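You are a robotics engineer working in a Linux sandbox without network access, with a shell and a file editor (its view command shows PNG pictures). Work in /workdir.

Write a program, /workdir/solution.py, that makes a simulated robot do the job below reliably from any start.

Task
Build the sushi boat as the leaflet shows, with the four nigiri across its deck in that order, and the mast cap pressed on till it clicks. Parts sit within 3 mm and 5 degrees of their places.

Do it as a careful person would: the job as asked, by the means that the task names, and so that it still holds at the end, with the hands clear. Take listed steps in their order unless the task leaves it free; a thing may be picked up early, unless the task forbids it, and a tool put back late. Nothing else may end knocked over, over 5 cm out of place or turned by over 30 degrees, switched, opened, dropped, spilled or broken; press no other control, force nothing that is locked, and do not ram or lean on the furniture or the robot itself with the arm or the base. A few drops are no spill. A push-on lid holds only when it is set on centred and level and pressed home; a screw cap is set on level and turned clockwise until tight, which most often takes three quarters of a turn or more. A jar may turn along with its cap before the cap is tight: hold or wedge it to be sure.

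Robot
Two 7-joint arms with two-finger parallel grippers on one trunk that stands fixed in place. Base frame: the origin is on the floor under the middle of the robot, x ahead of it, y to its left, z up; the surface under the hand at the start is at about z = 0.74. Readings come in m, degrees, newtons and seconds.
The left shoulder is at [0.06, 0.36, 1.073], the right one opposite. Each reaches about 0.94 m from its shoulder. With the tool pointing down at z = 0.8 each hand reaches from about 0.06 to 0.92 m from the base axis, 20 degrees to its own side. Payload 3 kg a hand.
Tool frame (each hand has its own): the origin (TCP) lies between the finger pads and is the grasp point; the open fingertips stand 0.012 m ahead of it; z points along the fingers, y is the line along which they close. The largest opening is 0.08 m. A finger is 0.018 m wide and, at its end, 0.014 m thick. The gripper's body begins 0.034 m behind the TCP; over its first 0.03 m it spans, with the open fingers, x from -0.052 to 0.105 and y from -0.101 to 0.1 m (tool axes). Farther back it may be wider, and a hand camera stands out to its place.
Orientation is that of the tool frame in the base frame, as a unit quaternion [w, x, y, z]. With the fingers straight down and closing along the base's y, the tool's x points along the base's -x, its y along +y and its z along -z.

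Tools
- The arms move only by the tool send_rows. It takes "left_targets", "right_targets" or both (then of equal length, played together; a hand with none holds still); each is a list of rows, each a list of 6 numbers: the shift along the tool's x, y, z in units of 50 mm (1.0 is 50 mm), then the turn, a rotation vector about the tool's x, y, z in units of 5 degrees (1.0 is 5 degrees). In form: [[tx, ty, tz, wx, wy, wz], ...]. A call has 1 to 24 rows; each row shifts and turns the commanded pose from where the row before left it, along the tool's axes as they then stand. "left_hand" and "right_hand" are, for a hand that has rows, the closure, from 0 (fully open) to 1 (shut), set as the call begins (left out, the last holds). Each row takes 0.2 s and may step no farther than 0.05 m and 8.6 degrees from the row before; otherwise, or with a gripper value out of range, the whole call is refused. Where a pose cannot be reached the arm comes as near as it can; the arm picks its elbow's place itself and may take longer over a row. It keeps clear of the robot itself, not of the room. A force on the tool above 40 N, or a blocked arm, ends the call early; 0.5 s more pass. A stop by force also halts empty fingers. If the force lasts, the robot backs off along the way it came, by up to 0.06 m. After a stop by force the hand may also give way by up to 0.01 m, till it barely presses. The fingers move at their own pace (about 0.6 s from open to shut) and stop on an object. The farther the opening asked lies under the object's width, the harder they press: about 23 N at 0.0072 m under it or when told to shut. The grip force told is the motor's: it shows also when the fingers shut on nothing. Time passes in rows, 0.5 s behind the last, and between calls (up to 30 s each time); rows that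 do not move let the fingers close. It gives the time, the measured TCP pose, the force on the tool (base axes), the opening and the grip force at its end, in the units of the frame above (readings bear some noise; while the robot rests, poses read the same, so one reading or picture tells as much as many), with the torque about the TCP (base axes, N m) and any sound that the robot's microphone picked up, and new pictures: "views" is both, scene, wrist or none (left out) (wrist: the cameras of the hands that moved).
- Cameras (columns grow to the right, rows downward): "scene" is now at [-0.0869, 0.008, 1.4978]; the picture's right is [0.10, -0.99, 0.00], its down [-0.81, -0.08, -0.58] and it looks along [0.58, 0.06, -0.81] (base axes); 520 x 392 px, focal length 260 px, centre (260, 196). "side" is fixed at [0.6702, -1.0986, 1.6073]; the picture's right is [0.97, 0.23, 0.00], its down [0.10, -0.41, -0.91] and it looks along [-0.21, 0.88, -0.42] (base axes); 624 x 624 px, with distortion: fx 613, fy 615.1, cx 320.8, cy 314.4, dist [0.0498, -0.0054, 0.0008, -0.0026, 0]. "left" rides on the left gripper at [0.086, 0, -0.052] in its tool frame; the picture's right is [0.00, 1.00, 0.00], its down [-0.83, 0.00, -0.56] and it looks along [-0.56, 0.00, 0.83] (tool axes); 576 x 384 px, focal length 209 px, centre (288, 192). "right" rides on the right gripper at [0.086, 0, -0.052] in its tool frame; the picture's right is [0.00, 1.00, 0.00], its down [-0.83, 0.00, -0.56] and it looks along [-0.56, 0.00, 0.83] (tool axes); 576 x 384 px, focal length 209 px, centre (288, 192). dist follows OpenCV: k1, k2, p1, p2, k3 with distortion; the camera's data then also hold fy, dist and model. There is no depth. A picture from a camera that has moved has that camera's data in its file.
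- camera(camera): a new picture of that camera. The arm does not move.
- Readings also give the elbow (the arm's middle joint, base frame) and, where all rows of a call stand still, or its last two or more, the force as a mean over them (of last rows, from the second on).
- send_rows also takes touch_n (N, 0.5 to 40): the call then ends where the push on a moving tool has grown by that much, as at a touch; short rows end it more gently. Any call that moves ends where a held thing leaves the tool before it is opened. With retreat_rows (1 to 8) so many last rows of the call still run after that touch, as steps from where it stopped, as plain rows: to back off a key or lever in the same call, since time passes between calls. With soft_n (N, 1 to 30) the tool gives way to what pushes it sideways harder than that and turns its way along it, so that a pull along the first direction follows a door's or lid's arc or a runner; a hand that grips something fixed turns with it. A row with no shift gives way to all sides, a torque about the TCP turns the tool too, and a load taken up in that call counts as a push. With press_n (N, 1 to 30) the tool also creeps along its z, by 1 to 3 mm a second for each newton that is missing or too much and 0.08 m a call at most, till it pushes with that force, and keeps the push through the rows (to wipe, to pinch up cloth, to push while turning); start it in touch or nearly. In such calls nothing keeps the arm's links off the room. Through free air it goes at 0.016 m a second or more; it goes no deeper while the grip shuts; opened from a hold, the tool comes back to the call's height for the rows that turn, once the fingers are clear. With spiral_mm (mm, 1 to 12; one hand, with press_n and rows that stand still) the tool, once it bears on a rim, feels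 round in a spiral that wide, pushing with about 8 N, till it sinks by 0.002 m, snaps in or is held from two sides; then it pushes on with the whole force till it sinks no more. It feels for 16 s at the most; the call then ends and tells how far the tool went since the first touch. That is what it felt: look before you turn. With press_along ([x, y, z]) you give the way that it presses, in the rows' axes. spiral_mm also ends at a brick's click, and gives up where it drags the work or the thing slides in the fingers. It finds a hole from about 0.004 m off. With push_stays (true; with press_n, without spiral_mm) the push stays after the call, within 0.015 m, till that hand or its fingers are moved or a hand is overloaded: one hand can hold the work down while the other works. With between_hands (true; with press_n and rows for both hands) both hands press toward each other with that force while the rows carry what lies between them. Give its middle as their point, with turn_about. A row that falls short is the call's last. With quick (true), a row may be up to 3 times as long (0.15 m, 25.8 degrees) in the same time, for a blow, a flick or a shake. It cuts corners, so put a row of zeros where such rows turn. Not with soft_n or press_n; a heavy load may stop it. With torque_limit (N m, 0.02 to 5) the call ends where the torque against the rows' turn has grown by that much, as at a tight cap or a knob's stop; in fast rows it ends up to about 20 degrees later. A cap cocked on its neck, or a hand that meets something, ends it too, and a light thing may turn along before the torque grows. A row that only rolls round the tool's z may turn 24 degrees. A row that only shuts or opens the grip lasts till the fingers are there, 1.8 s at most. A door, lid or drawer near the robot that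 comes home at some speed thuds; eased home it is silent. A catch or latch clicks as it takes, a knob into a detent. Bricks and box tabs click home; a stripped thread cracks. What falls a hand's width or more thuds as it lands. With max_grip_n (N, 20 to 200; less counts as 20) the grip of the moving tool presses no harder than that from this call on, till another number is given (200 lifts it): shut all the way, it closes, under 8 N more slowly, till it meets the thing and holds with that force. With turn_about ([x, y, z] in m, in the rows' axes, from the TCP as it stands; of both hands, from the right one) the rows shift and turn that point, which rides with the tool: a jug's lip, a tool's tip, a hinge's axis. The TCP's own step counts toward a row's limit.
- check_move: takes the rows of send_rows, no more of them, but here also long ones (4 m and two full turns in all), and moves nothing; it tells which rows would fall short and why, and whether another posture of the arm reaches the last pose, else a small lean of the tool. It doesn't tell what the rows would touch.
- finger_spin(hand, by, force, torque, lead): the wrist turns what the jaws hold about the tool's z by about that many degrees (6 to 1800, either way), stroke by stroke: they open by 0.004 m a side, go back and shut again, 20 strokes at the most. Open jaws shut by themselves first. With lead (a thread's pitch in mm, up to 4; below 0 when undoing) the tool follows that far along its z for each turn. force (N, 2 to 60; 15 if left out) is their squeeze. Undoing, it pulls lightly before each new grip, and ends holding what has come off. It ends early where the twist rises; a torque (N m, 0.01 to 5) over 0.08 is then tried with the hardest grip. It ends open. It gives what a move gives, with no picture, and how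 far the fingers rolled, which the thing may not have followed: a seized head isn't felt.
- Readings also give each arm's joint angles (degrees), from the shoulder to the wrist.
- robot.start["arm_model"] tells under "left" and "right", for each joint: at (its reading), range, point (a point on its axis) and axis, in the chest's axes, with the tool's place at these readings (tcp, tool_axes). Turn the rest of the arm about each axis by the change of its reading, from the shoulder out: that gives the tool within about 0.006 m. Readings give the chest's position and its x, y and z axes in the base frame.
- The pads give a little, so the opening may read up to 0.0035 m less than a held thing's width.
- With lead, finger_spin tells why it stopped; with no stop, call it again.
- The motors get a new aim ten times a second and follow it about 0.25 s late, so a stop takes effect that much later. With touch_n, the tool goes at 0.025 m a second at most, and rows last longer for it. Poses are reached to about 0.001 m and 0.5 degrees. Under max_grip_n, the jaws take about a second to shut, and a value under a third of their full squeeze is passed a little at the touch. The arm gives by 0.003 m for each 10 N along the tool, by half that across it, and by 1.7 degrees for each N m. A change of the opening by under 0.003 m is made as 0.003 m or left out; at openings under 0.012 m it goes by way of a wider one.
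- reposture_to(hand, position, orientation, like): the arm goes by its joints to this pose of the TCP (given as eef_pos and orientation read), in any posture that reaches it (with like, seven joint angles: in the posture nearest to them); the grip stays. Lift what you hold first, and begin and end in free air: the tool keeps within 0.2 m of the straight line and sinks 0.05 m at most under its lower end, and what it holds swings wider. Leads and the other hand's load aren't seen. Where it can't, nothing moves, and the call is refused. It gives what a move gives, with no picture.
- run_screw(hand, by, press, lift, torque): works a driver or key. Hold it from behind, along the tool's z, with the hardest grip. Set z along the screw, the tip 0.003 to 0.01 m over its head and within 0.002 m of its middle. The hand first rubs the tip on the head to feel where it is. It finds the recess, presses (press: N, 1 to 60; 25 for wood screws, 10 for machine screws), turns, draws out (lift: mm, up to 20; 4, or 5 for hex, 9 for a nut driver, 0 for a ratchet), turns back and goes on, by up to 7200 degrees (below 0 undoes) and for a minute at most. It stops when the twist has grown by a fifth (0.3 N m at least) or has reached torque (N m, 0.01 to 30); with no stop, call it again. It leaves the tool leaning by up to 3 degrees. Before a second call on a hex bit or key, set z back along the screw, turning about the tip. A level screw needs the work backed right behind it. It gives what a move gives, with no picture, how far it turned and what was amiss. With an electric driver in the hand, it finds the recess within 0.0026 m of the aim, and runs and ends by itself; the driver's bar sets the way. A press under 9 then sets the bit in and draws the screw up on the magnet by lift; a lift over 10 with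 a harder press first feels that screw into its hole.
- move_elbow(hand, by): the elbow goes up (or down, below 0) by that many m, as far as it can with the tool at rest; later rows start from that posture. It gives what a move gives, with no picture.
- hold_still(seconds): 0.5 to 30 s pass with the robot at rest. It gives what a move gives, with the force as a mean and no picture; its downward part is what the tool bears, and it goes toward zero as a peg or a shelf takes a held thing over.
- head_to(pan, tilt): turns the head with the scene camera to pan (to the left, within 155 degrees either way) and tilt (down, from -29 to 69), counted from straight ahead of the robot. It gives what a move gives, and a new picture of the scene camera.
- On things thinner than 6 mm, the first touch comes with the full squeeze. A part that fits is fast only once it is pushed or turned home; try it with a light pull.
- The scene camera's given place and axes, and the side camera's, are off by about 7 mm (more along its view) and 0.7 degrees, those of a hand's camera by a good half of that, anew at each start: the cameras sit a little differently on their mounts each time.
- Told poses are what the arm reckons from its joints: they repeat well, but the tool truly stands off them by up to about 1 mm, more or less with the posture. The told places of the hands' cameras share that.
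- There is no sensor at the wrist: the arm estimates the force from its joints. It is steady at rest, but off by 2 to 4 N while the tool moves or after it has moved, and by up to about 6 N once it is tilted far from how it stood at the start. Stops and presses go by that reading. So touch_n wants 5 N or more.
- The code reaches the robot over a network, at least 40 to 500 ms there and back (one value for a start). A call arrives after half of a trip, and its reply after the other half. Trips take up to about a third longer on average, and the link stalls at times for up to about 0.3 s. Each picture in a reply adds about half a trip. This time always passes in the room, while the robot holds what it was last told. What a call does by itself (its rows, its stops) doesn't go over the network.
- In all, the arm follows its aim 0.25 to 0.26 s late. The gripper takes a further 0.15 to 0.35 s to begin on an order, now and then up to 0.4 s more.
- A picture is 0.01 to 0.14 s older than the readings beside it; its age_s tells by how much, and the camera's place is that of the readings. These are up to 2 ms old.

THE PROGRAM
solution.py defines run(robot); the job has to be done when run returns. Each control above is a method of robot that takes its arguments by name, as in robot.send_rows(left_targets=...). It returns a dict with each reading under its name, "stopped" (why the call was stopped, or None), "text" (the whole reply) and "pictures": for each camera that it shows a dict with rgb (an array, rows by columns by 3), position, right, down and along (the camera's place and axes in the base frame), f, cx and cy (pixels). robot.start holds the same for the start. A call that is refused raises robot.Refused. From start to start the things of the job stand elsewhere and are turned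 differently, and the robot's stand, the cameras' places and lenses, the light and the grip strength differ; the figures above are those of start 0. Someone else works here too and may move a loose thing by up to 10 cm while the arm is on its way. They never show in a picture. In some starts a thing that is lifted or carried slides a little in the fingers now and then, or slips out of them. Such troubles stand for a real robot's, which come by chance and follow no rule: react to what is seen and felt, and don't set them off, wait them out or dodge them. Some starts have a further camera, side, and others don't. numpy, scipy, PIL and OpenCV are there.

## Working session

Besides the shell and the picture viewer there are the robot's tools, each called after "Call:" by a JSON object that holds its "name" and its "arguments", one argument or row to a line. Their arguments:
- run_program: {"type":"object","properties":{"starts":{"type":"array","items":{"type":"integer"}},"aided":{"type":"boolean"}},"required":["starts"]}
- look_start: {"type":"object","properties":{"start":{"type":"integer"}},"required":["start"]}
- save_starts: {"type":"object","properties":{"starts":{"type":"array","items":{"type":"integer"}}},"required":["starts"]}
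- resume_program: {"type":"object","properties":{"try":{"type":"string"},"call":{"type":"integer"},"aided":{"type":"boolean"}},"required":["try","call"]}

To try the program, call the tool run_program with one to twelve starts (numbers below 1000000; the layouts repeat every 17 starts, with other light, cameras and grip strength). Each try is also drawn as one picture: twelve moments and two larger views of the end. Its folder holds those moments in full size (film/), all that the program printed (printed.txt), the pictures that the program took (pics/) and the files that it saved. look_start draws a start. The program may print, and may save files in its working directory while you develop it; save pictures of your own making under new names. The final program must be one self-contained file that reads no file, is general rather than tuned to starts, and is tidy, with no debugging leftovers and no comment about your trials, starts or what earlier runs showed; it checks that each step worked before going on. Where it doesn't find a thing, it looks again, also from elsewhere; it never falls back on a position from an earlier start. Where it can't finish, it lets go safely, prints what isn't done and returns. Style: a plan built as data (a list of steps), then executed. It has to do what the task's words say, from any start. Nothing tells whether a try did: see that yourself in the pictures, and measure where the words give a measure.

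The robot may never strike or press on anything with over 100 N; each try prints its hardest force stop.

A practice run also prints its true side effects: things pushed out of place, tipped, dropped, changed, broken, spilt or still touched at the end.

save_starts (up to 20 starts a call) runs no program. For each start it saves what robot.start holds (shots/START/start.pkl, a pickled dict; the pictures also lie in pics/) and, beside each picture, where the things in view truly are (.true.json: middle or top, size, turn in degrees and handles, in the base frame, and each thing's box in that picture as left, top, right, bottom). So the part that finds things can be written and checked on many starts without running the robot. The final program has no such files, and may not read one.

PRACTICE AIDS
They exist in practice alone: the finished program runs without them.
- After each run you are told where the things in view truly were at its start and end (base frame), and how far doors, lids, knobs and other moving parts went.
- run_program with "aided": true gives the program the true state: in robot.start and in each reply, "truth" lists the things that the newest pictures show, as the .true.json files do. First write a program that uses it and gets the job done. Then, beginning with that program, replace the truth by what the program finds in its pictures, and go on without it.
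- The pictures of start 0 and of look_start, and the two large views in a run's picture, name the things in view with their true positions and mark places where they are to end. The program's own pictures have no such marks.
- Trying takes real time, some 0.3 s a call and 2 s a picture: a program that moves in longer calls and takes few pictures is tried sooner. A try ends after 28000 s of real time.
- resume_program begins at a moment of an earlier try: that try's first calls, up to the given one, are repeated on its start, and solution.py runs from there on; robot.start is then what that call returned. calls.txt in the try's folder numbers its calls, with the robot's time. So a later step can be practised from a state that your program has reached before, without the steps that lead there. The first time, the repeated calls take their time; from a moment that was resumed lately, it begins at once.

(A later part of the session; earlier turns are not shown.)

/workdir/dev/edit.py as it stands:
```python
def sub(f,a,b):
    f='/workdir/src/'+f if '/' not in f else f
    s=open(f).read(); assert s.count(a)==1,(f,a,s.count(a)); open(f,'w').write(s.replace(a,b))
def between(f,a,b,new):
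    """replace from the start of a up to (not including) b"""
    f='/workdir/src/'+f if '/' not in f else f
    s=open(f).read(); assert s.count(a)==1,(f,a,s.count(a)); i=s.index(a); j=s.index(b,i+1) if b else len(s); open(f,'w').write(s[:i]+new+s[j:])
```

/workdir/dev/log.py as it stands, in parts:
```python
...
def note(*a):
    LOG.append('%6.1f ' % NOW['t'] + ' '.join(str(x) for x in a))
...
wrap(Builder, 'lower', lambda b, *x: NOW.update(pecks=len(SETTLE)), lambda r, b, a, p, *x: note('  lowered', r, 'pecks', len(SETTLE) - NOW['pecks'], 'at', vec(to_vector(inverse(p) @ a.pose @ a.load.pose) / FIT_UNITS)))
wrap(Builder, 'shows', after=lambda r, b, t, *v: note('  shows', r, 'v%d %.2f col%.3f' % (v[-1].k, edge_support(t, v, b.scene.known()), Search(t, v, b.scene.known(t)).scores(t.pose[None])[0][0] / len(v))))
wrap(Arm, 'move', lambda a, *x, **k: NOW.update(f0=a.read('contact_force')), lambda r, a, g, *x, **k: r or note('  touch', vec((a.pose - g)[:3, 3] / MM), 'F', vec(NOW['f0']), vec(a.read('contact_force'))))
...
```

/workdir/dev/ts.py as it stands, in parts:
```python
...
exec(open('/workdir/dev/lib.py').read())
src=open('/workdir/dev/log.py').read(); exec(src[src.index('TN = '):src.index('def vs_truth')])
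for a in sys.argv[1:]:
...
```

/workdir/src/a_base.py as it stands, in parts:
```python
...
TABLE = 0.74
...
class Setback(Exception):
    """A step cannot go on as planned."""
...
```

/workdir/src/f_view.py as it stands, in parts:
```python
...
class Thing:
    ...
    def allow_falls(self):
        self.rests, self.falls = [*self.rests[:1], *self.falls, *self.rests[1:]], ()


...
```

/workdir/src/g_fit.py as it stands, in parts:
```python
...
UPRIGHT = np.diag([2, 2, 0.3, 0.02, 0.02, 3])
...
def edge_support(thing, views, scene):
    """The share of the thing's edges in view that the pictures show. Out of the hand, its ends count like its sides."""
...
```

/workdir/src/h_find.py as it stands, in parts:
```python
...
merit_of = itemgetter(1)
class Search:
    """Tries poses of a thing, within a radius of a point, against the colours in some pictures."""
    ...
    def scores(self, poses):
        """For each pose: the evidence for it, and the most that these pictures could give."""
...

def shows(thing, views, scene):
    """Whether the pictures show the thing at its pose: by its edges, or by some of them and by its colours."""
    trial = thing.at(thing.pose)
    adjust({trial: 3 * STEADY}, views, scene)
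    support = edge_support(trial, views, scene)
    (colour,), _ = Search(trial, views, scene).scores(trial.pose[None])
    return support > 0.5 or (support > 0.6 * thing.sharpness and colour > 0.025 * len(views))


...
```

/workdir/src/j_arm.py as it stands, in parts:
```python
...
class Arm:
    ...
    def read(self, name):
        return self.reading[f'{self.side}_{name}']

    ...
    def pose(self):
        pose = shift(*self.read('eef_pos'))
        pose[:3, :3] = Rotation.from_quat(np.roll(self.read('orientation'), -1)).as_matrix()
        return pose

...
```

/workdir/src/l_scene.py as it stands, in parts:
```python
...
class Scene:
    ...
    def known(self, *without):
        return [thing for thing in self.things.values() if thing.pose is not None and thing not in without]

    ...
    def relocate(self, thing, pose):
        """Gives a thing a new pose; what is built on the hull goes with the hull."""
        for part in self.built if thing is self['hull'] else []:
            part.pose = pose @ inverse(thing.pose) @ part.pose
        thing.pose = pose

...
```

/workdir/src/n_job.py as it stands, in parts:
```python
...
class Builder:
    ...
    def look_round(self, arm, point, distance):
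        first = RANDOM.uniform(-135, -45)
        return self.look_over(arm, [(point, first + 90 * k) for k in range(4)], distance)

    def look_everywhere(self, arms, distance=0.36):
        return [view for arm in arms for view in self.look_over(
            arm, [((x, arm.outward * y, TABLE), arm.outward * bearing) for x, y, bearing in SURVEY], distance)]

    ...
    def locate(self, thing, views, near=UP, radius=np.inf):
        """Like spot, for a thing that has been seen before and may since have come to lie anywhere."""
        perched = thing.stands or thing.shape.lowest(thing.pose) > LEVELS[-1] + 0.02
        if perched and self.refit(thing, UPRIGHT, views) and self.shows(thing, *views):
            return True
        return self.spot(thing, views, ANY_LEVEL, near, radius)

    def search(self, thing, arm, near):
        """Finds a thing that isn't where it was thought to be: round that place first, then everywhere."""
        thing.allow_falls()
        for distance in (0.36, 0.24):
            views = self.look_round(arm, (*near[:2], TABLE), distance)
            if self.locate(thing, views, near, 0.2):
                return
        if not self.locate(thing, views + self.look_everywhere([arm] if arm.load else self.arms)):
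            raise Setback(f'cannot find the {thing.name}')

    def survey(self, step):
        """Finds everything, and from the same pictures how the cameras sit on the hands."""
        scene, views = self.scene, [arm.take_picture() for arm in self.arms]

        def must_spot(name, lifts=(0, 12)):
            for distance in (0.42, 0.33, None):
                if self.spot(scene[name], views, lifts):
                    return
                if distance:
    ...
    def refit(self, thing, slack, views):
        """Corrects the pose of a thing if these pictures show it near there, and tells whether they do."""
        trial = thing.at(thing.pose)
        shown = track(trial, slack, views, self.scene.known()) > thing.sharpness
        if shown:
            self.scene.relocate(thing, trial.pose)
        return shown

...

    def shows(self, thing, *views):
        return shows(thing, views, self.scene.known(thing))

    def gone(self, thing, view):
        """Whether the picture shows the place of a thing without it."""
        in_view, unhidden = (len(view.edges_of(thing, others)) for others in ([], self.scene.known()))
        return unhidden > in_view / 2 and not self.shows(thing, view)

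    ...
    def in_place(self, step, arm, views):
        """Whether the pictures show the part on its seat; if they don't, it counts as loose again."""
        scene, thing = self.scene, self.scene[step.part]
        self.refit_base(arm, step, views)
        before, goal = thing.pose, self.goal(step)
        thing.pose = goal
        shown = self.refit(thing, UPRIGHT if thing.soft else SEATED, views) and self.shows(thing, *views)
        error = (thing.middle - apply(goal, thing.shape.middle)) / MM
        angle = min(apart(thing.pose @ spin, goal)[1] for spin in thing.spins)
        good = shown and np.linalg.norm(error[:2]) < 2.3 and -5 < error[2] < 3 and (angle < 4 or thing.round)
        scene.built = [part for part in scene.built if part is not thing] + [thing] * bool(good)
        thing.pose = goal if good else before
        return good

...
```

```bash
cd /workdir && cat > /tmp/e.py <<'E'
exec(open('dev/edit.py').read())
sub('src/h_find.py','''def shows(thing, views, scene):
    """Whether the pictures show the thing at its pose: by its edges, or by some of them and by its colours."""''','''def shows(thing, views, scene, edges_alone):
    """Whether the pictures show the thing at its pose. The less its colours show, the more of its edges have to."""''')
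sub('src/h_find.py','''    (colour,), _ = Search(trial, views, scene).scores(trial.pose[None])
    return support > 0.5 or (support > 0.6 * thing.sharpness and colour > 0.025 * len(views))''','''    colour = Search(trial, views, scene).scores(trial.pose[None])[0].item() / len(views)
    return support > (0.6 * thing.sharpness if colour > 0.025 else 0.5 if colour > 0.004 else edges_alone)''')
sub('src/n_job.py','''    def shows(self, thing, *views):
        return shows(thing, views, self.scene.known(thing))''','''    def shows(self, thing, views, edges_alone=0.5):
        return shows(thing, views, self.scene.known(thing), edges_alone)''')
sub('src/n_job.py','self.refit(thing, UPRIGHT, views) and self.shows(thing, *views)','self.refit(thing, UPRIGHT, views) and self.shows(thing, views)')
sub('src/n_job.py','not self.shows(thing, view)','not self.shows(thing, [view])')
sub('src/n_job.py','SEATED, views) and self.shows(thing, *views)','SEATED, views) and self.shows(thing, views, 0.62)')
between('src/n_job.py','    def search(self, thing, arm, near):','    def survey(self, step):','''    def search(self, thing, arm, near):
        """Finds a thing that isn't where it was thought to be: round that place, then everywhere, till it shows clearly."""
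        thing.allow_falls()
        sightings, views = [], []
        for distance, radius in ((0.36, 0.2), (0.24, 0.2), (None, np.inf)):
            views = (self.look_round(arm, (*near[:2], TABLE), distance) if distance
                     else views + self.look_everywhere([arm] if arm.load else self.arms))
            if self.locate(thing, views, near, radius):
                sightings.append((thing.pose, edge_support(thing, views, self.scene.known())))
                if merit_of(sightings[-1]) > 1.6 * thing.sharpness:
                    return
        if not sightings:
            raise Setback(f'cannot find the {thing.name}')
        self.scene.relocate(thing, max(sightings, key=merit_of)[0])

''')
sub('dev/log.py',"after=lambda r, b, t, *v: note('  shows'","after=lambda r, b, t, v, *x: note('  shows'")
E
python /tmp/e.py; cat dev/edit.py; sed -n '/def search/,/def survey/p' src/n_job.py; cat src/l_scene.py src/g_fit.py; grep -h -A3 "SEARCH" runs/04[3-6]*/log.txt | grep spot | cut -c1-130 | sort -k4,4 | head -70
```

```text
def sub(f,a,b):
    f='/workdir/src/'+f if '/' not in f else f
    s=open(f).read(); assert s.count(a)==1,(f,a,s.count(a)); open(f,'w').write(s.replace(a,b))
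def between(f,a,b,new):
    """replace from the start of a up to (not including) b"""
    f='/workdir/src/'+f if '/' not in f else f
    s=open(f).read(); assert s.count(a)==1,(f,a,s.count(a)); i=s.index(a); j=s.index(b,i+1) if b else len(s); open(f,'w').write(s[:i]+new+s[j:])
    def search(self, thing, arm, near):
        """Finds a thing that isn't where it was thought to be: round that place, then everywhere, till it shows clearly."""
        thing.allow_falls()
        sightings, views = [], []
        for distance, radius in ((0.36, 0.2), (0.24, 0.2), (None, np.inf)):
            views = (self.look_round(arm, (*near[:2], TABLE), distance) if distance
                     else views + self.look_everywhere([arm] if arm.load else self.arms))
            if self.locate(thing, views, near, radius):
                sightings.append((thing.pose, edge_support(thing, views, self.scene.known())))
                if merit_of(sightings[-1]) > 1.6 * thing.sharpness:
                    return
        if not sightings:
            raise Setback(f'cannot find the {thing.name}')
        self.scene.relocate(thing, max(sightings, key=merit_of)[0])

    def survey(self, step):


# ---------------------------------------------------------------- what stands where

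class Scene:
    def __init__(self):
        self.things = make_things()
        self.built = []
        self.ground = None

    def __getitem__(self, name):
        return self.things[name]

    def known(self, *without):
        return [thing for thing in self.things.values() if thing.pose is not None and thing not in without]

    def obstacles(self, *without):
        clouds = [apply(thing.pose, thing.shape.skin.points) for thing in self.known(*without) if not thing.held]
        return np.vstack([np.zeros((0, 3)), *clouds])

    def relocate(self, thing, pose):
        """Gives a thing a new pose; what is built on the hull goes with the hull."""
        for part in self.built if thing is self['hull'] else []:
            part.pose = pose @ inverse(thing.pose) @ part.pose
        thing.pose = pose

    def as_built(self, thing):
        """A thing as it looks now, and the other things that are known."""
        if thing is not self['hull'] or not self.built:
            return thing, self.known(thing)
        solids = [Solid(apply(inverse(thing.pose) @ part.pose, solid.corners) / MM, solid.colour, solid.smooth, solid.drawn)
                  for part in [thing, *self.built] for solid in part.shape.solids]
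        return replace(thing, shape=Shape(solids, thing.shape.lines, spacing=5)), self.known(thing, *self.built)

    def mark_ground(self):
        """The table is known to lie between the things that stand on it."""
        self.ground = ConvexHull(self.obstacles()[:, :2]).equations

    def on_ground(self, points, margin=0):
        return (points[:, :2] @ self.ground[:, :2].T + self.ground[:, 2]).max(axis=1) < -0.01 - margin

    def free_spots(self, thing, near):
        """Open places on the table, the best first."""
        grid = np.mgrid[0.3:0.72:0.015, -0.5:0.5:0.015].reshape(2, -1).T
        grid = grid[self.on_ground(grid, 0.6 * thing.shape.radius)]
        room = cKDTree(self.obstacles(thing)[:, :2]).query(grid)[0]
        merit = np.minimum(room, 0.12) - 0.1 * np.linalg.norm(grid - near[:2], axis=1)
        spots = []
        for spot in grid[np.argsort(-merit)]:
            if all(np.linalg.norm(spot - other) > (0.09 if len(spots) < 5 else 0.04) for other in spots):
                spots.append(spot)
        return spots[:20]

    def parking_poses(self, thing, rest, spot):
        """Poses, all lying like rest, in which a thing can be left at a spot."""
        obstacles = self.obstacles(thing)
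        for yaw in range(0, 360 if tilt_of(rest) else 180, 45):
            pose = shift(*spot) @ turn('z', yaw) @ rest
            pose = raised(pose, TABLE - thing.shape.lowest(pose))
            crowded_in = thing.shape.contains(apply(inverse(pose), obstacles), 0.015).any()
            if not crowded_in and self.on_ground(apply(pose, thing.shape.corners)).all():
                yield pose


# ---------------------------------------------------------------- fitting poses
# The rows of a slack are the ways in which a pose may be off: in mm along, then in degrees about, the axes of its frame.

FIT_UNITS = np.repeat([MM, DEG], 3)
FREE = np.diag([5, 5, 4, 8, 8, 8])
LEVEL = np.diag([8, 8, 0.5, 0.2, 0.2, 8])
FLAT = np.diag([8, 8, 0.002, 0.002, 0.002, 8])
UPRIGHT = np.diag([2, 2, 0.3, 0.02, 0.02, 3])
SEATED = np.diag([2, 2, 2, 1, 1, 3])
IN_SOCKET = np.diag([1, 1, 0.4, 0.3, 0.3, 0.5])
JUST_GRIPPED = np.diag([0.1, 0.5, 0.03, 0.03, 0.03, 0.1])
STEADY = np.diag([0.2] * 6)
BETWEEN_PADS = np.diag([4, 0.2, 4, 0.3, 5, 0.3])
HANGING = np.diag([0.05, 0.05, 0.3, 0.1, 3, 0.1])
ROLLING = np.diag([0.3, 0.3, 0.3, 0.03, 0.03, 4])
MOUNT_SLACK = np.diag([3, 3, 7, 0.3, 0.3, 0.3])


def stiffness_of(*slacks):
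    return block_diag(*(np.linalg.inv(slack.T @ slack) for slack in slacks))


def nudged(thing, step):
    """The thing's pose after a shift and a turn about its pivot."""
    return shift(*thing.pivot) @ from_vector(step * FIT_UNITS) @ shift(*-thing.pivot) @ thing.pose


class Trace:
    """Edge points of a thing in a picture, and how fast they move across their edges with its pose or the camera's."""

    def __init__(self, thing, view, index):
        frame, edges = view.frame(thing), thing.shape.edges
        pose = frame @ thing.pose
        points = apply(pose, edges.points[index])
        self.image, self.numbers = view.image, edges.numbers[index]
        self.span = 3 * MM * view.lens.focal / np.median(points[:, 2])
        self.pixels, self.normals = edge_normals(points, edges.tangents[index] @ pose[:3, :3].T, view.lens)
        slopes = pixel_slopes(points, self.normals, view.lens)
        twists = np.cross(points - apply(frame, thing.pivot), slopes)
        self.by_thing = np.c_[slopes @ frame[:3, :3], twists @ frame[:3, :3]] * FIT_UNITS
        self.by_camera = -np.c_[slopes, np.cross(points, slopes)] * FIT_UNITS

    def contrasts(self, reach):
        return contrasts(self.image, self.pixels, self.normals, reach, self.span)

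    def match(self, reach):
        """Offsets to the edges in the picture, and how far each can be trusted."""
        offsets, contrast = likeliest_edges(self.contrasts(reach + 0.5), reach)
        weights = np.minimum(1, contrast / max(0.12, 0.05 * reach)) ** 2 / (1 + (offsets / (0.3 * reach)) ** 2) ** 2
        return offsets, weights * np.where(crowded(self.pixels, self.normals, self.numbers), 0.1, 1)


def traces(thing, views, scene):
    shown = [(view, view.edges_of(thing, scene)) for view in views]
    return [Trace(thing, view, index) for view, index in shown if len(index) > 3]


def scan(thing, slack, views, scene, reach=24):
    """Moves a thing to where, within its slack, its edges meet the most contrast."""
    found, random = traces(thing, views, scene), np.random.default_rng(0)
    if not found:
        return
    keep = random.permutation(sum(len(trace.pixels) for trace in found))[:800]
    slopes = np.vstack([trace.by_thing for trace in found])[keep]
    profiles = np.vstack([trace.contrasts(reach) for trace in found])[keep]
    profiles = profiles / (profiles + 0.15)
    profiles[:, [0, -1]] = profiles.mean()
    steps, stiffness = np.zeros((1, 6)), stiffness_of(slack)
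    for scale, blur in ((1, 3), (0.5, 2.5), (0.3, 2), (0.2, 1.5), (0.1, 1), (0.05, 1)):
        steps = np.vstack([steps, random.choice(steps, 1200) + random.normal(size=(1200, len(slack))) @ slack * scale])
        places = np.clip(np.rint(2 * (steps @ slopes.T + reach)), 0, 4 * reach).astype(int)
        scores = gaussian_filter1d(profiles, blur, axis=1)[np.arange(len(keep)), places].mean(axis=1)
        steps = steps[np.argsort(0.002 * (steps @ stiffness * steps).sum(axis=1) - scores)[:20]]
    thing.pose = nudged(thing, steps[0])


def adjust(slacks, views, scene, reaches=(3, 3, 2, 2, 1.5, 1.5), cameras=()):
    """Moves things, each with its slack, and cameras on their mounts, till the edges fall on those in the pictures."""
    movers = [*slacks, *cameras]
    stiffness = stiffness_of(*slacks.values(), *[MOUNT_SLACK] * len(cameras))
    moved = np.zeros((len(movers), 6))
    for number, reach in enumerate(reaches):
        if number % 4 == 0:
            shown = {(thing, view): view.edges_of(thing, scene) for thing in slacks for view in views}
        matrix, pull = stiffness.copy(), -stiffness @ moved.ravel()
        for (thing, view), index in shown.items():
            if len(index) > 3:
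                trace = Trace(thing, view, index)
                offsets, weights = trace.match(reach)
                slopes = np.zeros((len(index), len(movers), 6))
                slopes[:, movers.index(thing)] = trace.by_thing
                if view.camera in cameras:
                    slopes[:, movers.index(view.camera)] = trace.by_camera
                slopes = slopes.reshape(len(index), -1)
                matrix += slopes.T @ (slopes * weights[:, None])
                pull += slopes.T @ (weights * offsets)
        steps = np.linalg.solve(matrix, pull).reshape(-1, 6)
        moved += steps
        for mover, step in zip(movers, steps):
            if mover in slacks:
                mover.pose = nudged(mover, step)
            else:
                mover.mount = mover.mount @ from_vector(step * FIT_UNITS)


def edge_support(thing, views, scene):
    """The share of the thing's edges in view that the pictures show. Out of the hand, its ends count like its sides."""
    found = traces(thing, views, scene)
    if not found:
        return 0
    across = unit(np.vstack([trace.by_thing[:, :3] for trace in found]))
    rarity = (across @ np.linalg.inv(across.T @ across / len(across) + 0.02 * np.eye(3)) * across).sum(axis=1)
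    hits = np.concatenate([trace.match(3)[1] > 0.08 for trace in found])
    return np.average(hits, weights=None if thing.held else rarity)


def fit(thing, slack, views, scene):
    """Fits a thing to the edges in the pictures and gives the support that it finds there."""
    scan(thing, slack, views, scene)
    adjust({thing: slack}, views, scene)
    return edge_support(thing, views, scene)


def track(thing, slack, views, scene):
    """Like fit, but keeps to the edges nearest to the thing's pose unless others bear it out clearly better."""
    near, far = thing.at(thing.pose), thing.at(thing.pose)
    adjust({near: slack}, views, scene)
    supports = edge_support(near, views, scene), fit(far, slack, views, scene)
    support, thing.pose = (supports[1], far.pose) if supports[1] > supports[0] + 0.1 else (supports[0], near.pose)
    return support


def pose_in_hand(thing, view, scene, downs):
    """Where a held thing is now: as before, or clearly slid or swung between the pads; None if it is neither."""
    steady = thing.at(thing.pose)
    adjust({steady: STEADY}, [view], scene)
    support, in_view = edge_support(steady, [view], scene), len(view.edges_of(steady, scene)) + 1
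    absent = in_view > 15 and support < 0.3 * thing.sharpness
    best = max(support / 0.65, 0.55), None if absent else thing.pose
    sliding = np.vstack([STEADY, np.pad(3 * downs, ((0, 0), (0, 3))), np.diag([0, 0, 0, 0.5, 8 if thing.soft else 0.3, 0])])
    starts = [(shift(*down * slide * MM) @ turn('y', swing), sliding, 1)
              for down, slide, swing in itertools.product(downs, (0, 5, 10), (0, -20, 20) if thing.soft else (0,))]
    starts += [(shift(x * MM) @ turn('y', swing), BETWEEN_PADS, 0.85) for x, swing in ((-4, 0), (4, 0), (0, -10), (0, 10))]
    for start, slack, trust in starts if best[0] < 1 else []:
        trial = thing.at(start @ thing.pose)
        support = trust * fit(trial, slack, [view], scene) * min(1, len(view.edges_of(trial, scene)) / in_view)
        best = max(best, (support, trial.pose), key=itemgetter(0))
    return best[1]
1248.8  #146 spot cap 4 views ratio0.84 sup0.48 moved102 err[-0.9 1.8 -0.2] yaw-3.2 tilt85/86
1614.7  #161 spot cap 4 views ratio0.81 sup0.40 moved3 err[0.9 0.5 0.3] yaw-18.1 tilt85/85
1639.0  #162 spot cap 3 views ratio0.95 sup0.48 moved1 err[-0.2 0.1 0.1] yaw-19.0 tilt85/85
1935.5  #165 spot cap 4 views ratio0.81 sup0.48 moved58 err[0.4 -0.2 0.3] yaw40.0 tilt85/85
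1321.5  #179 spot mackerel 4 views ratio0.47 sup0.40 moved201 err[6.1 -0.9 9.6] yaw-28.6 tilt102/0
1355.0  #125 spot mackerel 3 views NOT FOUND
1386.2  #126 spot mackerel 4 views NOT FOUND
1415.5  #182 spot mackerel 4 views ratio0.86 sup0.63 moved177 err[1.7 -1.9 0.8] yaw-0.5 tilt0/0
1483.6  #127 spot mackerel 16 views ratio1.08 sup0.76 moved416 err[0.7 -0.8 0.3] yaw0.0 tilt0/0
1518.9  #190 spot mackerel 4 views ratio0.95 sup0.66 moved206 err[-1.7 0.3 0.5] yaw0.2 tilt0/0
1838.5  #181 spot mackerel 4 views ratio1.16 sup0.53 moved1 err[0.5 -0.4 0.7] yaw0.6 tilt0/0
1855.3  #182 spot mackerel 3 views ratio1.07 sup0.72 moved1 err[-0.4 0.0 0.3] yaw0.4 tilt0/0
2013.2  #203 spot mackerel 3 views ratio1.01 sup0.58 moved205 err[-0.1 0.3 0.1] yaw0.1 tilt0/0
 695.7  #83 spot omelette 4 views ratio0.48 sup0.45 moved96 err[72.8 -299.7 46.7] yaw13.5 tilt130/0
 732.9  #84 spot omelette 4 views ratio0.51 sup0.40 moved8 err[67.2 -301.4 52.7] yaw-14.7 tilt90/0
 770.9  #85 spot omelette 4 views ratio0.80 sup0.40 moved3 err[64.6 -300.4 52.4] yaw30.2 tilt90/0
 793.9  #86 spot omelette 3 views ratio0.69 sup0.38 moved8 err[58.6 -294.9 52.8] yaw48.4 tilt158/0
 816.6  #87 spot omelette 3 views ratio0.65 sup0.41 moved7 err[65.4 -296.2 54.5] yaw41.0 tilt148/0
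 845.9  #88 spot omelette 4 views ratio0.75 sup0.44 moved4 err[64.9 -296.3 58.2] yaw23.0 tilt143/0
 878.2  #89 spot omelette 4 views ratio0.84 sup0.34 moved19 err[46.9 -295.1 51.7] yaw-66.8 tilt101/0
 903.7  #90 spot omelette 3 views ratio0.84 sup0.38 moved10 err[54.6 -296.6 58.4] yaw-73.6 tilt106/0
 973.3  #99 spot omelette 4 views ratio0.82 sup0.49 moved7 err[56.6 -293.3 52.3] yaw-79.5 tilt107/0
 997.6  #100 spot omelette 3 views NOT FOUND
1033.9  #101 spot omelette 4 views NOT FOUND
1118.1  #102 spot omelette 16 views ratio0.84 sup0.71 moved303 err[0.6 -0.5 1.0] yaw-0.4 tilt0/0
1567.5  #181 spot omelette 4 views NOT FOUND
1607.9  #182 spot omelette 4 views NOT FOUND
1703.8  #183 spot omelette 16 views ratio0.81 sup0.75 moved220 err[0.1 -0.6 0.8] yaw0.4 tilt0/0
1710.0  #182 spot omelette 4 views ratio0.59 sup0.41 moved204 err[0.4 -1.6 10.8] yaw3.8 tilt35/0
 344.2  #0 spot other railing 4 views ratio1.11 sup0.63 moved44 
 344.5  #0 spot other railing 4 views ratio1.09 sup0.66 moved44 
 484.7  #10 spot other railing 4 views ratio0.93 sup0.64 moved435 err[0.8 -0.6 0.2] yaw-0.5 tilt90/90
 746.4  #90 spot prawn 4 views ratio0.92 sup0.74 moved84 err[0.0 -1.2 0.2] yaw-0.3 tilt0/0
1379.9  #115 spot prawn 3 views NOT FOUND
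1412.2  #183 spot prawn 3 views ratio0.65 sup0.61 moved203 err[-0.7 -1.2 0.3] yaw0.2 tilt0/0
1417.2  #116 spot prawn 4 views NOT FOUND
1503.8  #117 spot prawn 16 views ratio0.89 sup0.73 moved329 err[0.1 -0.4 0.9] yaw0.3 tilt0/0
 460.9  #61 spot roof 4 views ratio0.93 sup0.63 moved0 err[-0.6 0.7 0.7] yaw0.3 tilt0/0
 475.2  #62 spot roof 3 views ratio0.87 sup0.55 moved0 err[-0.6 0.7 0.7] yaw0.2 tilt0/0
 551.6  #69 spot tuna 4 views ratio0.88 sup0.83 moved0 err[0.1 -0.0 0.4] yaw-63.7 tilt90/90
 596.2  #70 spot tuna 4 views ratio0.88 sup0.77 moved4 err[0.7 -0.1 0.4] yaw23.8 tilt90/90
 781.1  #78 spot tuna 4 views ratio0.81 sup0.82 moved8 err[0.5 -0.1 0.3] yaw-87.2 tilt90/90
 804.7  #79 spot tuna 3 views ratio0.92 sup0.75 moved1 err[-0.0 0.1 0.5] yaw-51.5 tilt90/90
1341.8  #171 spot tuna 4 views NOT FOUND
1382.8  #172 spot tuna 4 views NOT FOUND
1473.8  #173 spot tuna 16 views ratio0.70 sup0.63 moved225 err[-0.0 -0.8 0.4] yaw-0.1 tilt0/0
```

```bash
cd /workdir && cat > /tmp/e.py <<'E'
exec(open('dev/edit.py').read())
between('src/n_job.py','    def search(self, thing, arm, near):','    def survey(self, step):','''    def search(self, thing, arm, near):
        """Finds a thing that isn't where it was thought to be: round that place, then everywhere, till it is clear."""
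        thing.allow_falls()
        before, doubtful, views = thing.pose, [], []
        for distance, radius in ((0.36, 0.2), (0.24, 0.2), (None, np.inf)):
            views = (self.look_round(arm, (*near[:2], TABLE), distance) if distance
                     else views + self.look_everywhere([arm] if arm.load else self.arms))
            if self.locate(thing, views, near, radius):
                support = edge_support(thing, views, self.scene.known())
                if support > 1.6 * thing.sharpness:
                    return
                doubtful.append((thing.pose, support))
                self.scene.relocate(thing, before)
        if not doubtful:
            raise Setback(f'cannot find the {thing.name}')
        self.scene.relocate(thing, max(doubtful, key=merit_of)[0])

''')
E
python /tmp/e.py; cat src/a_base.py src/j_arm.py src/m_plan.py
```

```text
"""Builds the sushi boat with two arms, guided by the cameras on the hands.

Each part is a small solid model. Colour proposes where a part may lie, and fitting the model's edges
to the pictures gives its pose. Grips and paths are chosen by trying them against all the models.
"""
import itertools
from collections import Counter
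from collections.abc import Callable
from contextlib import suppress
from dataclasses import dataclass, field, replace
from functools import cached_property, lru_cache
from operator import attrgetter, itemgetter

import cv2
import numpy as np
from scipy.linalg import block_diag
from scipy.ndimage import gaussian_filter1d
from scipy.spatial import ConvexHull, cKDTree
from scipy.spatial.transform import Rotation

MM = 0.001
DEG = np.pi / 180
TABLE = 0.74
UP = np.array([0.0, 0.0, 1.0])
RANDOM = np.random.default_rng(0)


class Setback(Exception):
    """A step cannot go on as planned."""


# ---------------------------------------------------------------- poses (4 x 4 matrices)

def shift(x=0.0, y=0.0, z=0.0):
    pose = np.eye(4)
    pose[:3, 3] = x, y, z
    return pose


def turn(axis, degrees):
    pose = np.eye(4)
    pose[:3, :3] = Rotation.from_euler(axis, degrees, degrees=True).as_matrix()
    return pose


def from_axes(position, axes):
    pose = shift(*position)
    pose[:3, :3] = Rotation.from_matrix(np.array(axes).T).as_matrix()
    return pose


def from_vector(vector):
    """The pose given by a shift and a rotation vector."""
    pose = shift(*vector[:3])
    pose[:3, :3] = Rotation.from_rotvec(vector[3:]).as_matrix()
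    return pose


def to_vector(pose):
    return np.r_[pose[:3, 3], Rotation.from_matrix(pose[:3, :3]).as_rotvec()]


def inverse(pose):
    result = np.eye(4)
    result[:3, :3] = pose[:3, :3].T
    result[:3, 3] = -pose[:3, :3].T @ pose[:3, 3]
    return result


def apply(pose, points):
    return np.asarray(points) @ pose[:3, :3].T + pose[:3, 3]


def apart(first, second):
    """Distance (m) and angle (degrees) between two poses."""
    vector = to_vector(inverse(first) @ second)
    return np.linalg.norm(vector[:3]), np.linalg.norm(vector[3:]) / DEG


def line(start, end, stride, swing):
    """Poses from start to end, both included, in steps of at most stride (m) and swing (degrees)."""
    distance, angle = apart(start, end)
    count = int(np.ceil(max(distance / stride, angle / swing, 1)))
    vector = to_vector(inverse(start) @ end)
    return [start @ from_vector(vector * k / count) for k in range(count + 1)]


def raised(pose, height):
    return shift(z=height) @ pose


def tilt_of(pose):
    return np.arccos(np.clip(pose[2, 2], -1, 1)) / DEG


def unit(vectors):
    vectors = np.asarray(vectors, float)
    return vectors / np.maximum(np.linalg.norm(vectors, axis=-1, keepdims=True), 1e-12)


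POINT_DOWN = turn('y', 180)


# ---------------------------------------------------------------- moving an arm

ROW_UNITS = np.repeat([0.05, 5 * DEG], 3)
STILL = [0.0] * 6
FULLY_OPEN = 0.08
TIGHT, ROOMY = -2 * MM, 15 * MM  # margins, beyond the hand's own of 3 mm, for going straight up and for swinging
RELAXED = np.array([-10, 0, 120, 0, 70]) * DEG  # the inner joints, with the hand high up and pointing down


def rows_along(poses):
    return [(to_vector(inverse(a) @ b) / ROW_UNITS).tolist() for a, b in zip(poses, poses[1:])]


def camera_pose(picture):
    return from_axes(picture['position'], [picture['right'], picture['down'], picture['along']])


class Arm:
    def __init__(self, robot, side):
        self.robot, self.side, self.reading = robot, side, robot.start
        start = robot.start
        self.chain = Chain(start['arm_model'][side], from_axes(start['chest position'], start['chest axes']))
        picture = start['pictures'][side]
        self.camera = Camera(Lens(picture), inverse(self.pose) @ camera_pose(picture))
        self.outward = 1 if side == 'left' else -1
        self.home = shift(0.38, 0.5 * self.outward, 1.08) @ POINT_DOWN
        self.aim, self.sounds, self.stalls, self.gripped = self.pose, '', 0, 0
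        self.load = self.taken = self.leave = None  # what it holds, how it took that and how it is to leave it

    def read(self, name):
        return self.reading[f'{self.side}_{name}']

    @property
    def pose(self):
        pose = shift(*self.read('eef_pos'))
        pose[:3, :3] = Rotation.from_quat(np.roll(self.read('orientation'), -1)).as_matrix()
        return pose

    @property
    def joints(self):
        return np.array(self.read('joint angles')) * DEG

    @property
    def opening(self):
        return self.read('finger_gap')

    @property
    def at_home(self):
        return apart(self.aim, self.home)[0] < 0.02

    def feels(self, force=0.35):
        """Whether the fingers press on something with this force (N); a doubtful reading is taken again."""
        readings = [self.read('finger_force')]
        while len(readings) < 4 and abs(np.mean(readings) - force) < 0.7:
            self.send([STILL])
            readings.append(self.read('finger_force'))
        return self.opening > 3 * MM and np.mean(readings) > force

    def take_picture(self):
        if self.side not in self.reading.get('pictures', {}):
            self.send([STILL], views='wrist')
        picture = self.reading['pictures'][self.side]
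        tool = camera_pose(picture) @ inverse(self.camera.nominal)
        tool[:3, 3] = self.pose[:3, 3]
        return View(self.camera, picture['rgb'], tool, self.opening)

    def send(self, rows, **options):
        """Plays the rows and tells why they were stopped, if they were."""
        for first in range(0, len(rows), 24):
            self.reading = self.robot.send_rows(**{f'{self.side}_targets': rows[first:first + 24]}, **options)
            self.sounds += str(self.reading.get('heard') or '')
            if self.reading['stopped']:
                break
        return self.reading['stopped']

    def move(self, goal, stride=0.03, touch=None, rest=2):
        """Goes in a straight line. Tells whether it got there: with touch (N) it ends at a touch instead."""
        rows = rows_along(line(self.aim, goal, stride, 6)) + [STILL] * rest
        stopped = self.send(rows, **({'touch_n': touch} if touch else {}))
        if stopped and 'as much as was asked' in stopped:
            fine = line(self.aim, goal, 0.2 * MM, 6)
            self.aim = min(fine, key=lambda pose: np.linalg.norm((pose - self.pose)[:3, 3]))
            return False
        self.aim = self.pose if stopped else goal
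        if stopped:
            raise Setback(stopped)
        return True

    def settle(self, goal):
        """Goes to a pose in free air. The arm ignores tiny steps, so each try comes in from a little way off."""
        aside = raised(goal, 3 * MM) @ turn('z', 1.2)
        for _ in range(3):
            rows = rows_along(line(self.aim, aside, 0.005, 6)) + [STILL, *rows_along([aside, goal]), STILL]
            stopped = self.send(rows, touch_n=15)
            self.aim = self.pose
            distance, angle = apart(self.pose, goal)
            if stopped or distance > 6 * MM or angle > 3:
                raise Setback(stopped or 'the arm fell short')
            if distance < 0.6 * MM and angle < 0.2:
                break

    def set_fingers(self, opening):
        closure = float(np.clip(1 - opening / FULLY_OPEN, 0, 1))
        if self.send([STILL] * 4, **{f'{self.side}_hand': closure}):
            self.aim = self.pose

    def squeeze_gently(self, width, opening):
        """The jaws bite hard on a thing that is much wider than asked, so each try asks just a little less."""
        for depth in np.arange(-0.3, 5.5, 0.3):
            self.set_fingers(width - depth * MM)
            if self.feels(1.1):
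                return
            self.set_fingers(opening)

    def press(self, force, rows=10):
        """Pushes along the fingers with this force (N)."""
        start = self.aim
        self.send([STILL] * rows, press_n=force)
        sunk = (inverse(start) @ self.pose)[2, 3] + 0.55 * MM * abs(self.read('contact_force')[2])
        self.aim = start @ shift(z=sunk)

    def clearance(self, pose, obstacles, opening=None, margin=3):
        hand = hand_shape(round((self.opening if opening is None else opening) / MM), margin)
        return hand.clearance(pose, obstacles)

    def links_clear(self, joints, obstacles):
        """Whether forearm and wrist keep off the other arm's column, the table and the obstacles in these postures."""
        tools, points, axes = self.chain.forward(joints)
        elbow, wrist, knuckle = points[:, 3], points[:, 4], tools[:, :3, 3] - 0.21 * tools[:, :3, 2]
        bulge, column = wrist - 0.075 * self.outward * axes[:, 5], self.chain.points[0] * [1, -1, 1]
        if np.linalg.norm((np.vstack([wrist, knuckle, tools[:, :3, 3]]) - column)[:, :2], axis=1).min() < 0.21:
            return False
        for centres, radius in ((wrist, 0.105), (np.vstack([bulge, (elbow + 3 * bulge) / 4]), 0.07),
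                                (np.vstack([(elbow + wrist) / 2, (elbow + 3 * wrist) / 4, knuckle]), 0.08)):
            bottom = centres[:, 2].min() - radius
            if bottom < TABLE or (cKDTree(centres).query(obstacles[obstacles[:, 2] > bottom][::3])[0] < radius).any():
                return False
        return True

    def strains(self, tools, obstacles):
        """The strain of having the tool at each of these poses; inf where it can't be there."""
        postures, strains = self.chain.postures(tools)
        free = [self.links_clear(posture, obstacles) and self.clearance(tool, obstacles) > 0.02
                for tool, posture in zip(tools, postures)]
        return np.where(free, strains, np.inf)

    def body(self):
        """Points on the hand and on what it holds."""
        clouds = [hand_shape(round(self.opening / MM), 0).skin.points]
        clouds += [apply(self.load.pose, self.load.shape.skin.points)] if self.load else []
        return apply(self.pose, np.vstack(clouds))

    def passes(self, poses, obstacles, margin):
        """Whether the hand and its load keep the margin from the obstacles at all these poses."""
        return all(self.clearance(pose, obstacles) > margin and
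                   (not self.load or self.load.shape.clearance(pose @ self.load.pose, obstacles) > margin)
                   for pose in poses)

    def legs(self, start, end, depth=3):
        """Postures to pass on the way between two, so that the tool stays near the straight line."""
        path = np.linspace(start, end, 13)
        tools = self.chain.forward(path)[0]
        straight = np.linspace(tools[0, :3, 3], tools[-1, :3, 3], 13)
        stray = tools[:, :3, 3] - straight
        if depth and (stray[:, 2].min() < -0.015 or np.abs(stray).max() > 0.08):
            middle, reached = self.chain.solve((shift(*-stray[6]) @ tools[6])[None], path[6:7], relax=0, rounds=15)
            if reached[0]:
                return self.legs(start, middle[0], depth - 1) + self.legs(middle[0], end, depth - 1)
        return [end]

    def can_step(self, goal, obstacles):
        """Whether the goal is close by, with a straight way to it that is free."""
        distance, angle = apart(self.aim, goal)
        if distance > 0.13 or angle > 25:
            return False
        posture, reached = self.chain.solve(goal[None], [self.joints], relax=0, rounds=15)
        return (reached[0] and self.links_clear(posture, obstacles)
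                and self.passes(line(self.aim, goal, 0.008, 4)[1:], obstacles, 0.005))

    def can_reach(self, goal, obstacles):
        """Whether the arm gets to the goal with ease, and has room there."""
        if self.can_step(goal, obstacles):
            return True
        easy = self.passes([goal], obstacles, 6 * MM) and self.chain.postures([goal])[1][0] < 4
        return easy and any(self.routes(goal, obstacles))

    def ladder(self, pose, posture, obstacles):
        """Poses from this one straight up, as far as the arm can go, each with its posture."""
        poses = np.array([raised(pose, rise) for rise in np.arange(0.0125, max(0.06, 1.16 - pose[2, 3]), 0.0125)])
        postures, reached = self.chain.solve(poses, [posture] * len(poses), relax=0, rounds=15)
        free = [good and self.passes([above], obstacles, TIGHT) for above, good in zip(poses, reached)]
        rungs = [(pose, posture), *zip(poses, postures)][:1 + [*free, False].index(False)]
        return [rung for rung in rungs[:-1] if self.passes(rung[:1], obstacles, ROOMY)][::2] + rungs[-1:]

    def routes(self, goal, obstacles):
        """Free ways to the goal, the simplest first: each is a pose to rise to and the postures to swing through."""
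        (posture,), (strain,) = self.chain.postures([goal])
        if not (np.isfinite(strain) and self.links_clear(posture, obstacles) and self.passes([goal], obstacles, TIGHT)):
            return
        ups, downs = self.ladder(self.aim, self.joints, obstacles), self.ladder(goal, posture, obstacles)
        heights = [np.array([pose[2, 3] for pose, _ in rungs]) for rungs in (ups, downs)]
        pairs = dict.fromkeys(tuple(np.abs(own - level).argmin() for own in heights) for level in np.sort(np.hstack(heights)))
        for by_hub, (up, down) in itertools.product((False, True), pairs):
            (risen, start), (_, end) = ups[up], downs[down]
            hub = np.r_[start[0] + end[0], 2 * RELAXED, start[6] + end[6]] / 2
            postures = self.legs(start, hub) + self.legs(hub, end) if by_hub else self.legs(start, end)
            path = np.vstack([np.linspace(a, b, 2 + int(np.abs(b - a).max() / (2.5 * DEG)))
                              for a, b in zip([start] + postures, postures)])
            if self.passes(self.chain.forward(path)[0], obstacles, ROOMY) and self.links_clear(path, obstacles):
                yield risen, postures

    def swing(self, posture, splits=2):
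        """Goes to a posture by the joints; a swing that is refused is tried in halves."""
        pose = self.chain.forward(posture)[0][0]
        orientation = np.roll(Rotation.from_matrix(pose[:3, :3]).as_quat(), 1)
        try:
            self.reading = self.robot.reposture_to(hand=self.side, position=pose[:3, 3].tolist(),
                                                   orientation=orientation.tolist(), like=(posture / DEG).tolist())
        except self.robot.Refused:
            if not splits:
                self.chain.shunned.append(posture)
                raise
            self.swing((self.joints + posture) / 2, splits - 1)
            return self.swing(posture, splits - 1)
        self.aim = self.pose if self.reading['stopped'] else pose
        if self.reading['stopped']:
            raise Setback(self.reading['stopped'])

    def travel(self, goal, obstacles):
        """Rises as far as it must, swings over to the goal and comes down to it."""
        if self.can_step(goal, obstacles):
            return self.move(goal)
        for _ in range(3):
            risen, postures = next(self.routes(goal, obstacles), (None, None))
            if postures is None:
                break
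            if risen[2, 3] > self.aim[2, 3] + MM:
                self.move(risen, rest=0)
            try:
                for posture in postures:
                    self.swing(posture)
            except self.robot.Refused:
                self.move(raised(self.aim, np.clip(1.15 - self.aim[2, 3], 0, 0.04)))
                continue
            return self.move(goal)
        raise Setback('found no free way')


# ---------------------------------------------------------------- choosing grips
# A room is the gap beside each finger and the margin round the hand (mm), and the cost of working that tightly.

ROOMS_TO_TAKE = ((9, 8, 0), (6, 4, 1), (3, 2, 3))
ROOMS_TO_LEAVE = ((4, 5, 0), (3, 2, 1.5))
ROOMS_TO_KEEP = (*ROOMS_TO_TAKE, (2.5, 0.5, 5))
CAMERA_PLACE, LINE_OF_SIGHT = np.array([(0.086, 0, -0.052), (-0.56, 0, 0.83)])  # in the frame of the tool
RISES = np.array([0, 8, 16, 26, 40, 60, 80]) * MM
FINGERTIP = grips((0, 0, 12), 0, (0, 20, 40))
MEETING_PLACES = ((0.52, 0, 0.96), (0.52, 0, 1.1))
STAND_OFF = shift(z=-0.09)  # of a hand that is about to take a thing over or has just given it up
HOPELESS = 35  # the cost from which on any other way is worth a try
cost_of = attrgetter('cost')


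@dataclass
class Hold:
    """A way for an arm to have its fingers round a thing that is at this pose."""
    grip: Grip
    pose: np.ndarray
    opening: float
    cost: float
    arm: Arm = None
    parking: bool = False
    onward: 'Hold' = None  # by which the other arm takes the thing over

    @property
    def tool(self):
        return self.pose @ self.grip.pose


def clear_holds(thing, pose, choices, obstacles, rooms):
    """The holds to which the hand can come straight down without touching anything else."""
    obstacles = obstacles[np.linalg.norm(obstacles - pose[:3, 3], axis=1) < 0.32]
    tree = cKDTree(obstacles)
    for grip in choices:
        spun = pose @ thing.spins
        rolls, downs = np.abs(spun[:, 2, :3] @ grip.pose[:3, 1]), -spun[:, 2, :3] @ grip.pose[:3, 2]
        camera_down = spun[:, 2, :3] @ grip.pose[:3, :3] @ LINE_OF_SIGHT < -0.25
        for k in np.flatnonzero((rolls < min(rolls.min() + 0.04, 0.7)) & (downs > -0.35) & camera_down):
            for gap, margin, cost in rooms:
                hold = Hold(grip, spun[k], min(grip.width + 2 * gap * MM, FULLY_OPEN),
                            grip.cost + cost + 5 * (1 - max(downs[k], 0.5)))
                hand = hand_shape(round(hold.opening / MM), margin)
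                if all(hand.clearance(raised(hold.tool, rise), obstacles, MM) > 0 for rise in RISES):
                    sight = np.linspace(apply(raised(hold.tool, 0.04), CAMERA_PLACE), hold.tool[:3, 3], 20)[:-3]
                    yield replace(hold, cost=hold.cost + 3 * (tree.query(sight)[0].min() < 5 * MM))
                    break


def holds(thing, pose, choices, arms, obstacles, rooms):
    """The clear holds that the arms can reach, the cheapest first."""
    clear, result = list(clear_holds(thing, pose, choices, obstacles, rooms)), []
    for arm in arms if clear else []:
        tools = np.array([hold.tool for hold in clear])
        postures, strain = arm.chain.postures(tools)
        higher = postures
        for rise in (0.04, 0.08):
            higher, reached = arm.chain.solve(shift(z=rise) @ tools, higher, rounds=20)
            strain += np.where(reached & (higher[:, 3] < 162 * DEG), arm.chain.strain(higher) / 2, np.inf)
        strain = strain / 3 + 20 * np.maximum(0, -arm.outward * tools[:, 1, 3] - 0.15)
        strain += [2 * thing.misses[arm, hold.grip] ** 3 for hold in clear]
        result += [replace(hold, arm=arm, cost=hold.cost + extra) for hold, posture, extra in zip(clear, postures, strain)
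                   if np.isfinite(extra) and arm.links_clear(posture, obstacles)]
    return sorted(result, key=cost_of)


def cheapest(options):
    """An option is a cost, the hold by which to take a thing and the hold by which to leave it."""
    return min(options, key=itemgetter(0), default=(np.inf, None, None))


def best_pair(takes, leaves):
    """The cheapest way to take a thing and leave it with one arm and one grip."""
    return cheapest((take.cost + leave.cost, take, leave) for take in takes for leave in leaves
                    if take.arm is leave.arm and take.grip is leave.grip)


def best_grips(found):
    return list(dict.fromkeys(hold.grip for hold in found))[:24]


def tipped(thing, pose):
    """The pose, and those from which the thing still falls back into it, each with its cost."""
    for angle in (0, -12, 12, -22, 22) if thing.soft else (0,):
        leaning = pose @ turn('y', angle)
        yield raised(leaning, TABLE - thing.shape.lowest(leaning)), abs(angle) / 4


def detour(scene, thing, rest, takes, leaves):
    """The cheapest way to park a thing, lying like rest, where it can be taken as one of the leaves needs it."""
    obstacles, options = scene.obstacles(thing), []
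    first, second = ({hold.arm for hold in found} for found in (takes, leaves))
    for number, spot in enumerate(scene.free_spots(thing, takes[0].tool[:3, 3])[:10] if takes else []):
        for pose in scene.parking_poses(thing, rest, spot):
            again = holds(thing, pose, best_grips(leaves), second, obstacles, ROOMS_TO_TAKE)
            onward = best_pair(again, leaves)[0] if leaves else 0
            for leaning, extra in tipped(thing, pose) if np.isfinite(onward) else []:
                cost, take, leave = best_pair(takes, holds(thing, leaning, best_grips(takes), first, obstacles, ROOMS_TO_LEAVE))
                if take:
                    options.append((cost + extra + onward + 4, take, replace(leave, parking=True)))
        if any(cost < takes[0].cost + 14 or number > 3 for cost, _, _ in options):
            break
    return cheapest(options)


def hands_clear(first, second):
    """Whether two hands can each come to their hold and leave it while the other is at its own."""
    hand, other = (hand_shape(round(hold.opening / MM), 0) for hold in (first, second))
    ways = (shift(z=one) @ inverse(first.tool) @ second.tool @ shift(z=-two)
            for one, two in ((0, 0), (0, 0.03), (0, 0.06), (0.03, 0), (0.06, 0)))
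    return not any(hand.contains(apply(way, other.skin.points), 10 * MM).any() for way in ways)


def meetings(first, second):
    """Poses in which to hold a thing out so that the hands of these two holds come from their own sides."""
    between = (first.tool + second.tool)[:3, 3] / 2
    across = Rotation.align_vectors([(0, first.arm.outward, 0)], [(second.tool - first.tool)[:3, 2]])[0]
    facing = from_vector(np.r_[0, 0, 0, across.as_rotvec()]) @ shift(*-between)
    return np.array([shift(*place) @ turn('y', angle) @ facing for place in MEETING_PLACES for angle in range(0, 360, 30)])


def relay(scene, thing, takes, arms):
    """The cheapest way to take a thing and pass it to the other hand, which grips it from its top."""
    obstacles, options = scene.obstacles(thing), []
    from_top = [grip for grip in thing.grips if grip.final and grip.pose[2, 2] < -0.99]
    pairs = sorted(itertools.product(takes[:12], from_top), key=lambda pair: pair[0].cost + pair[1].cost)
    for (take, grip), spin in itertools.product(pairs, thing.spins[::thing.folds // 8 + 1]):
        giving = replace(take, pose=np.eye(4))
        taking = Hold(grip, spin, grip.width + 0.018, grip.cost, next(arm for arm in arms if arm is not take.arm))
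        if len(options) < 6 and hands_clear(giving, taking):
            poses = meetings(giving, taking)
            strains = sum(hold.arm.strains(poses @ hold.tool @ way, obstacles) / 2
                          for hold in (giving, taking) for way in (np.eye(4), STAND_OFF))
            strains += [10 * (pose[2, 3] - TABLE) if thing.shape.clearance(pose, obstacles) > 0.025 else np.inf
                        for pose in poses]
            if np.isfinite(strains.min()):
                options.append((take.cost + grip.cost + strains.min(), take,
                                replace(giving, pose=poses[strains.argmin()], onward=taking)))
    return cheapest(options)


def choose(scene, thing, goal, arms, direct=True):
    """The holds by which to take a thing and to leave it: at its goal if that is easy, else parked on the way."""
    obstacles = scene.obstacles(thing)
    takes = holds(thing, thing.pose, thing.grips, arms, obstacles, ROOMS_TO_TAKE)
    leaves = holds(thing, goal, [grip for grip in thing.grips if grip.final], arms, obstacles, ROOMS_TO_LEAVE)
    best = best_pair(takes, leaves if direct else [])
    if thing.rests and leaves and best[0] > leaves[0].cost + 7:
        best = cheapest([best, detour(scene, thing, thing.rests[0], takes, leaves)])
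    if best[0] > HOPELESS and tilt_of(thing.pose) > 60 and not thing.soft:
        best = cheapest([best, relay(scene, thing, takes, arms)])
    if best[0] > HOPELESS and thing.rests:
        best = cheapest([best, detour(scene, thing, thing.rests[-1], takes, [])])
    if not best[1] and thing.rests:
        as_it_lies = levelled(thing)
        best = detour(scene, thing, shift(*-as_it_lies[:3, 3]) @ as_it_lies, takes, [])
    return best


def way_out(scene, thing, arms):
    """For a thing that lies too near others to be gripped: a fingertip hold on its top, and a pull toward the open."""
    obstacles, points = scene.obstacles(thing), apply(thing.pose, thing.shape.skin.points)
    top, tree, options = points[points[:, 2] > points[:, 2].max() - 2 * MM], cKDTree(obstacles[:, :2]), []
    point = top[np.argmax(np.minimum(tree.query(top[:, :2])[0], 0.03) - 0.3 * np.linalg.norm(top - thing.middle, axis=1))]
    tips = holds(replace(thing, folds=12), shift(*point), FINGERTIP, arms, obstacles, ROOMS_TO_LEAVE)
    tightest = min(thing.shape.clearance(raised(thing.pose, 4 * MM), obstacles), 0)
    for distance, angle in itertools.product((0.03, 0.06, 0.09, 0.12, 0.16, 0.2), np.arange(0, 360, 10) * DEG):
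        way = line(np.eye(4), shift(distance * np.cos(angle), distance * np.sin(angle)), 0.01, 6)[1:]
        end = thing.at(way[-1] @ thing.pose)
        free = all(thing.shape.clearance(raised(pull @ thing.pose, 4 * MM), obstacles) > tightest for pull in way)
        for tip in tips if free and scene.on_ground(end.middle[None])[0] else []:
            if all(tip.arm.clearance(pull @ tip.tool, obstacles, 0, 1) > 0 for pull in way):
                if holds(thing, end.pose, thing.grips, arms, obstacles, ROOMS_TO_TAKE[:2]):
                    return tip, way[-1]
                options.append((tree.query(end.middle[:2])[0], tip, way[-1]))
                break
    if not options:
        raise Setback(f'found no way to grip the {thing.name}')
    return max(options, key=itemgetter(0))[1:]
```

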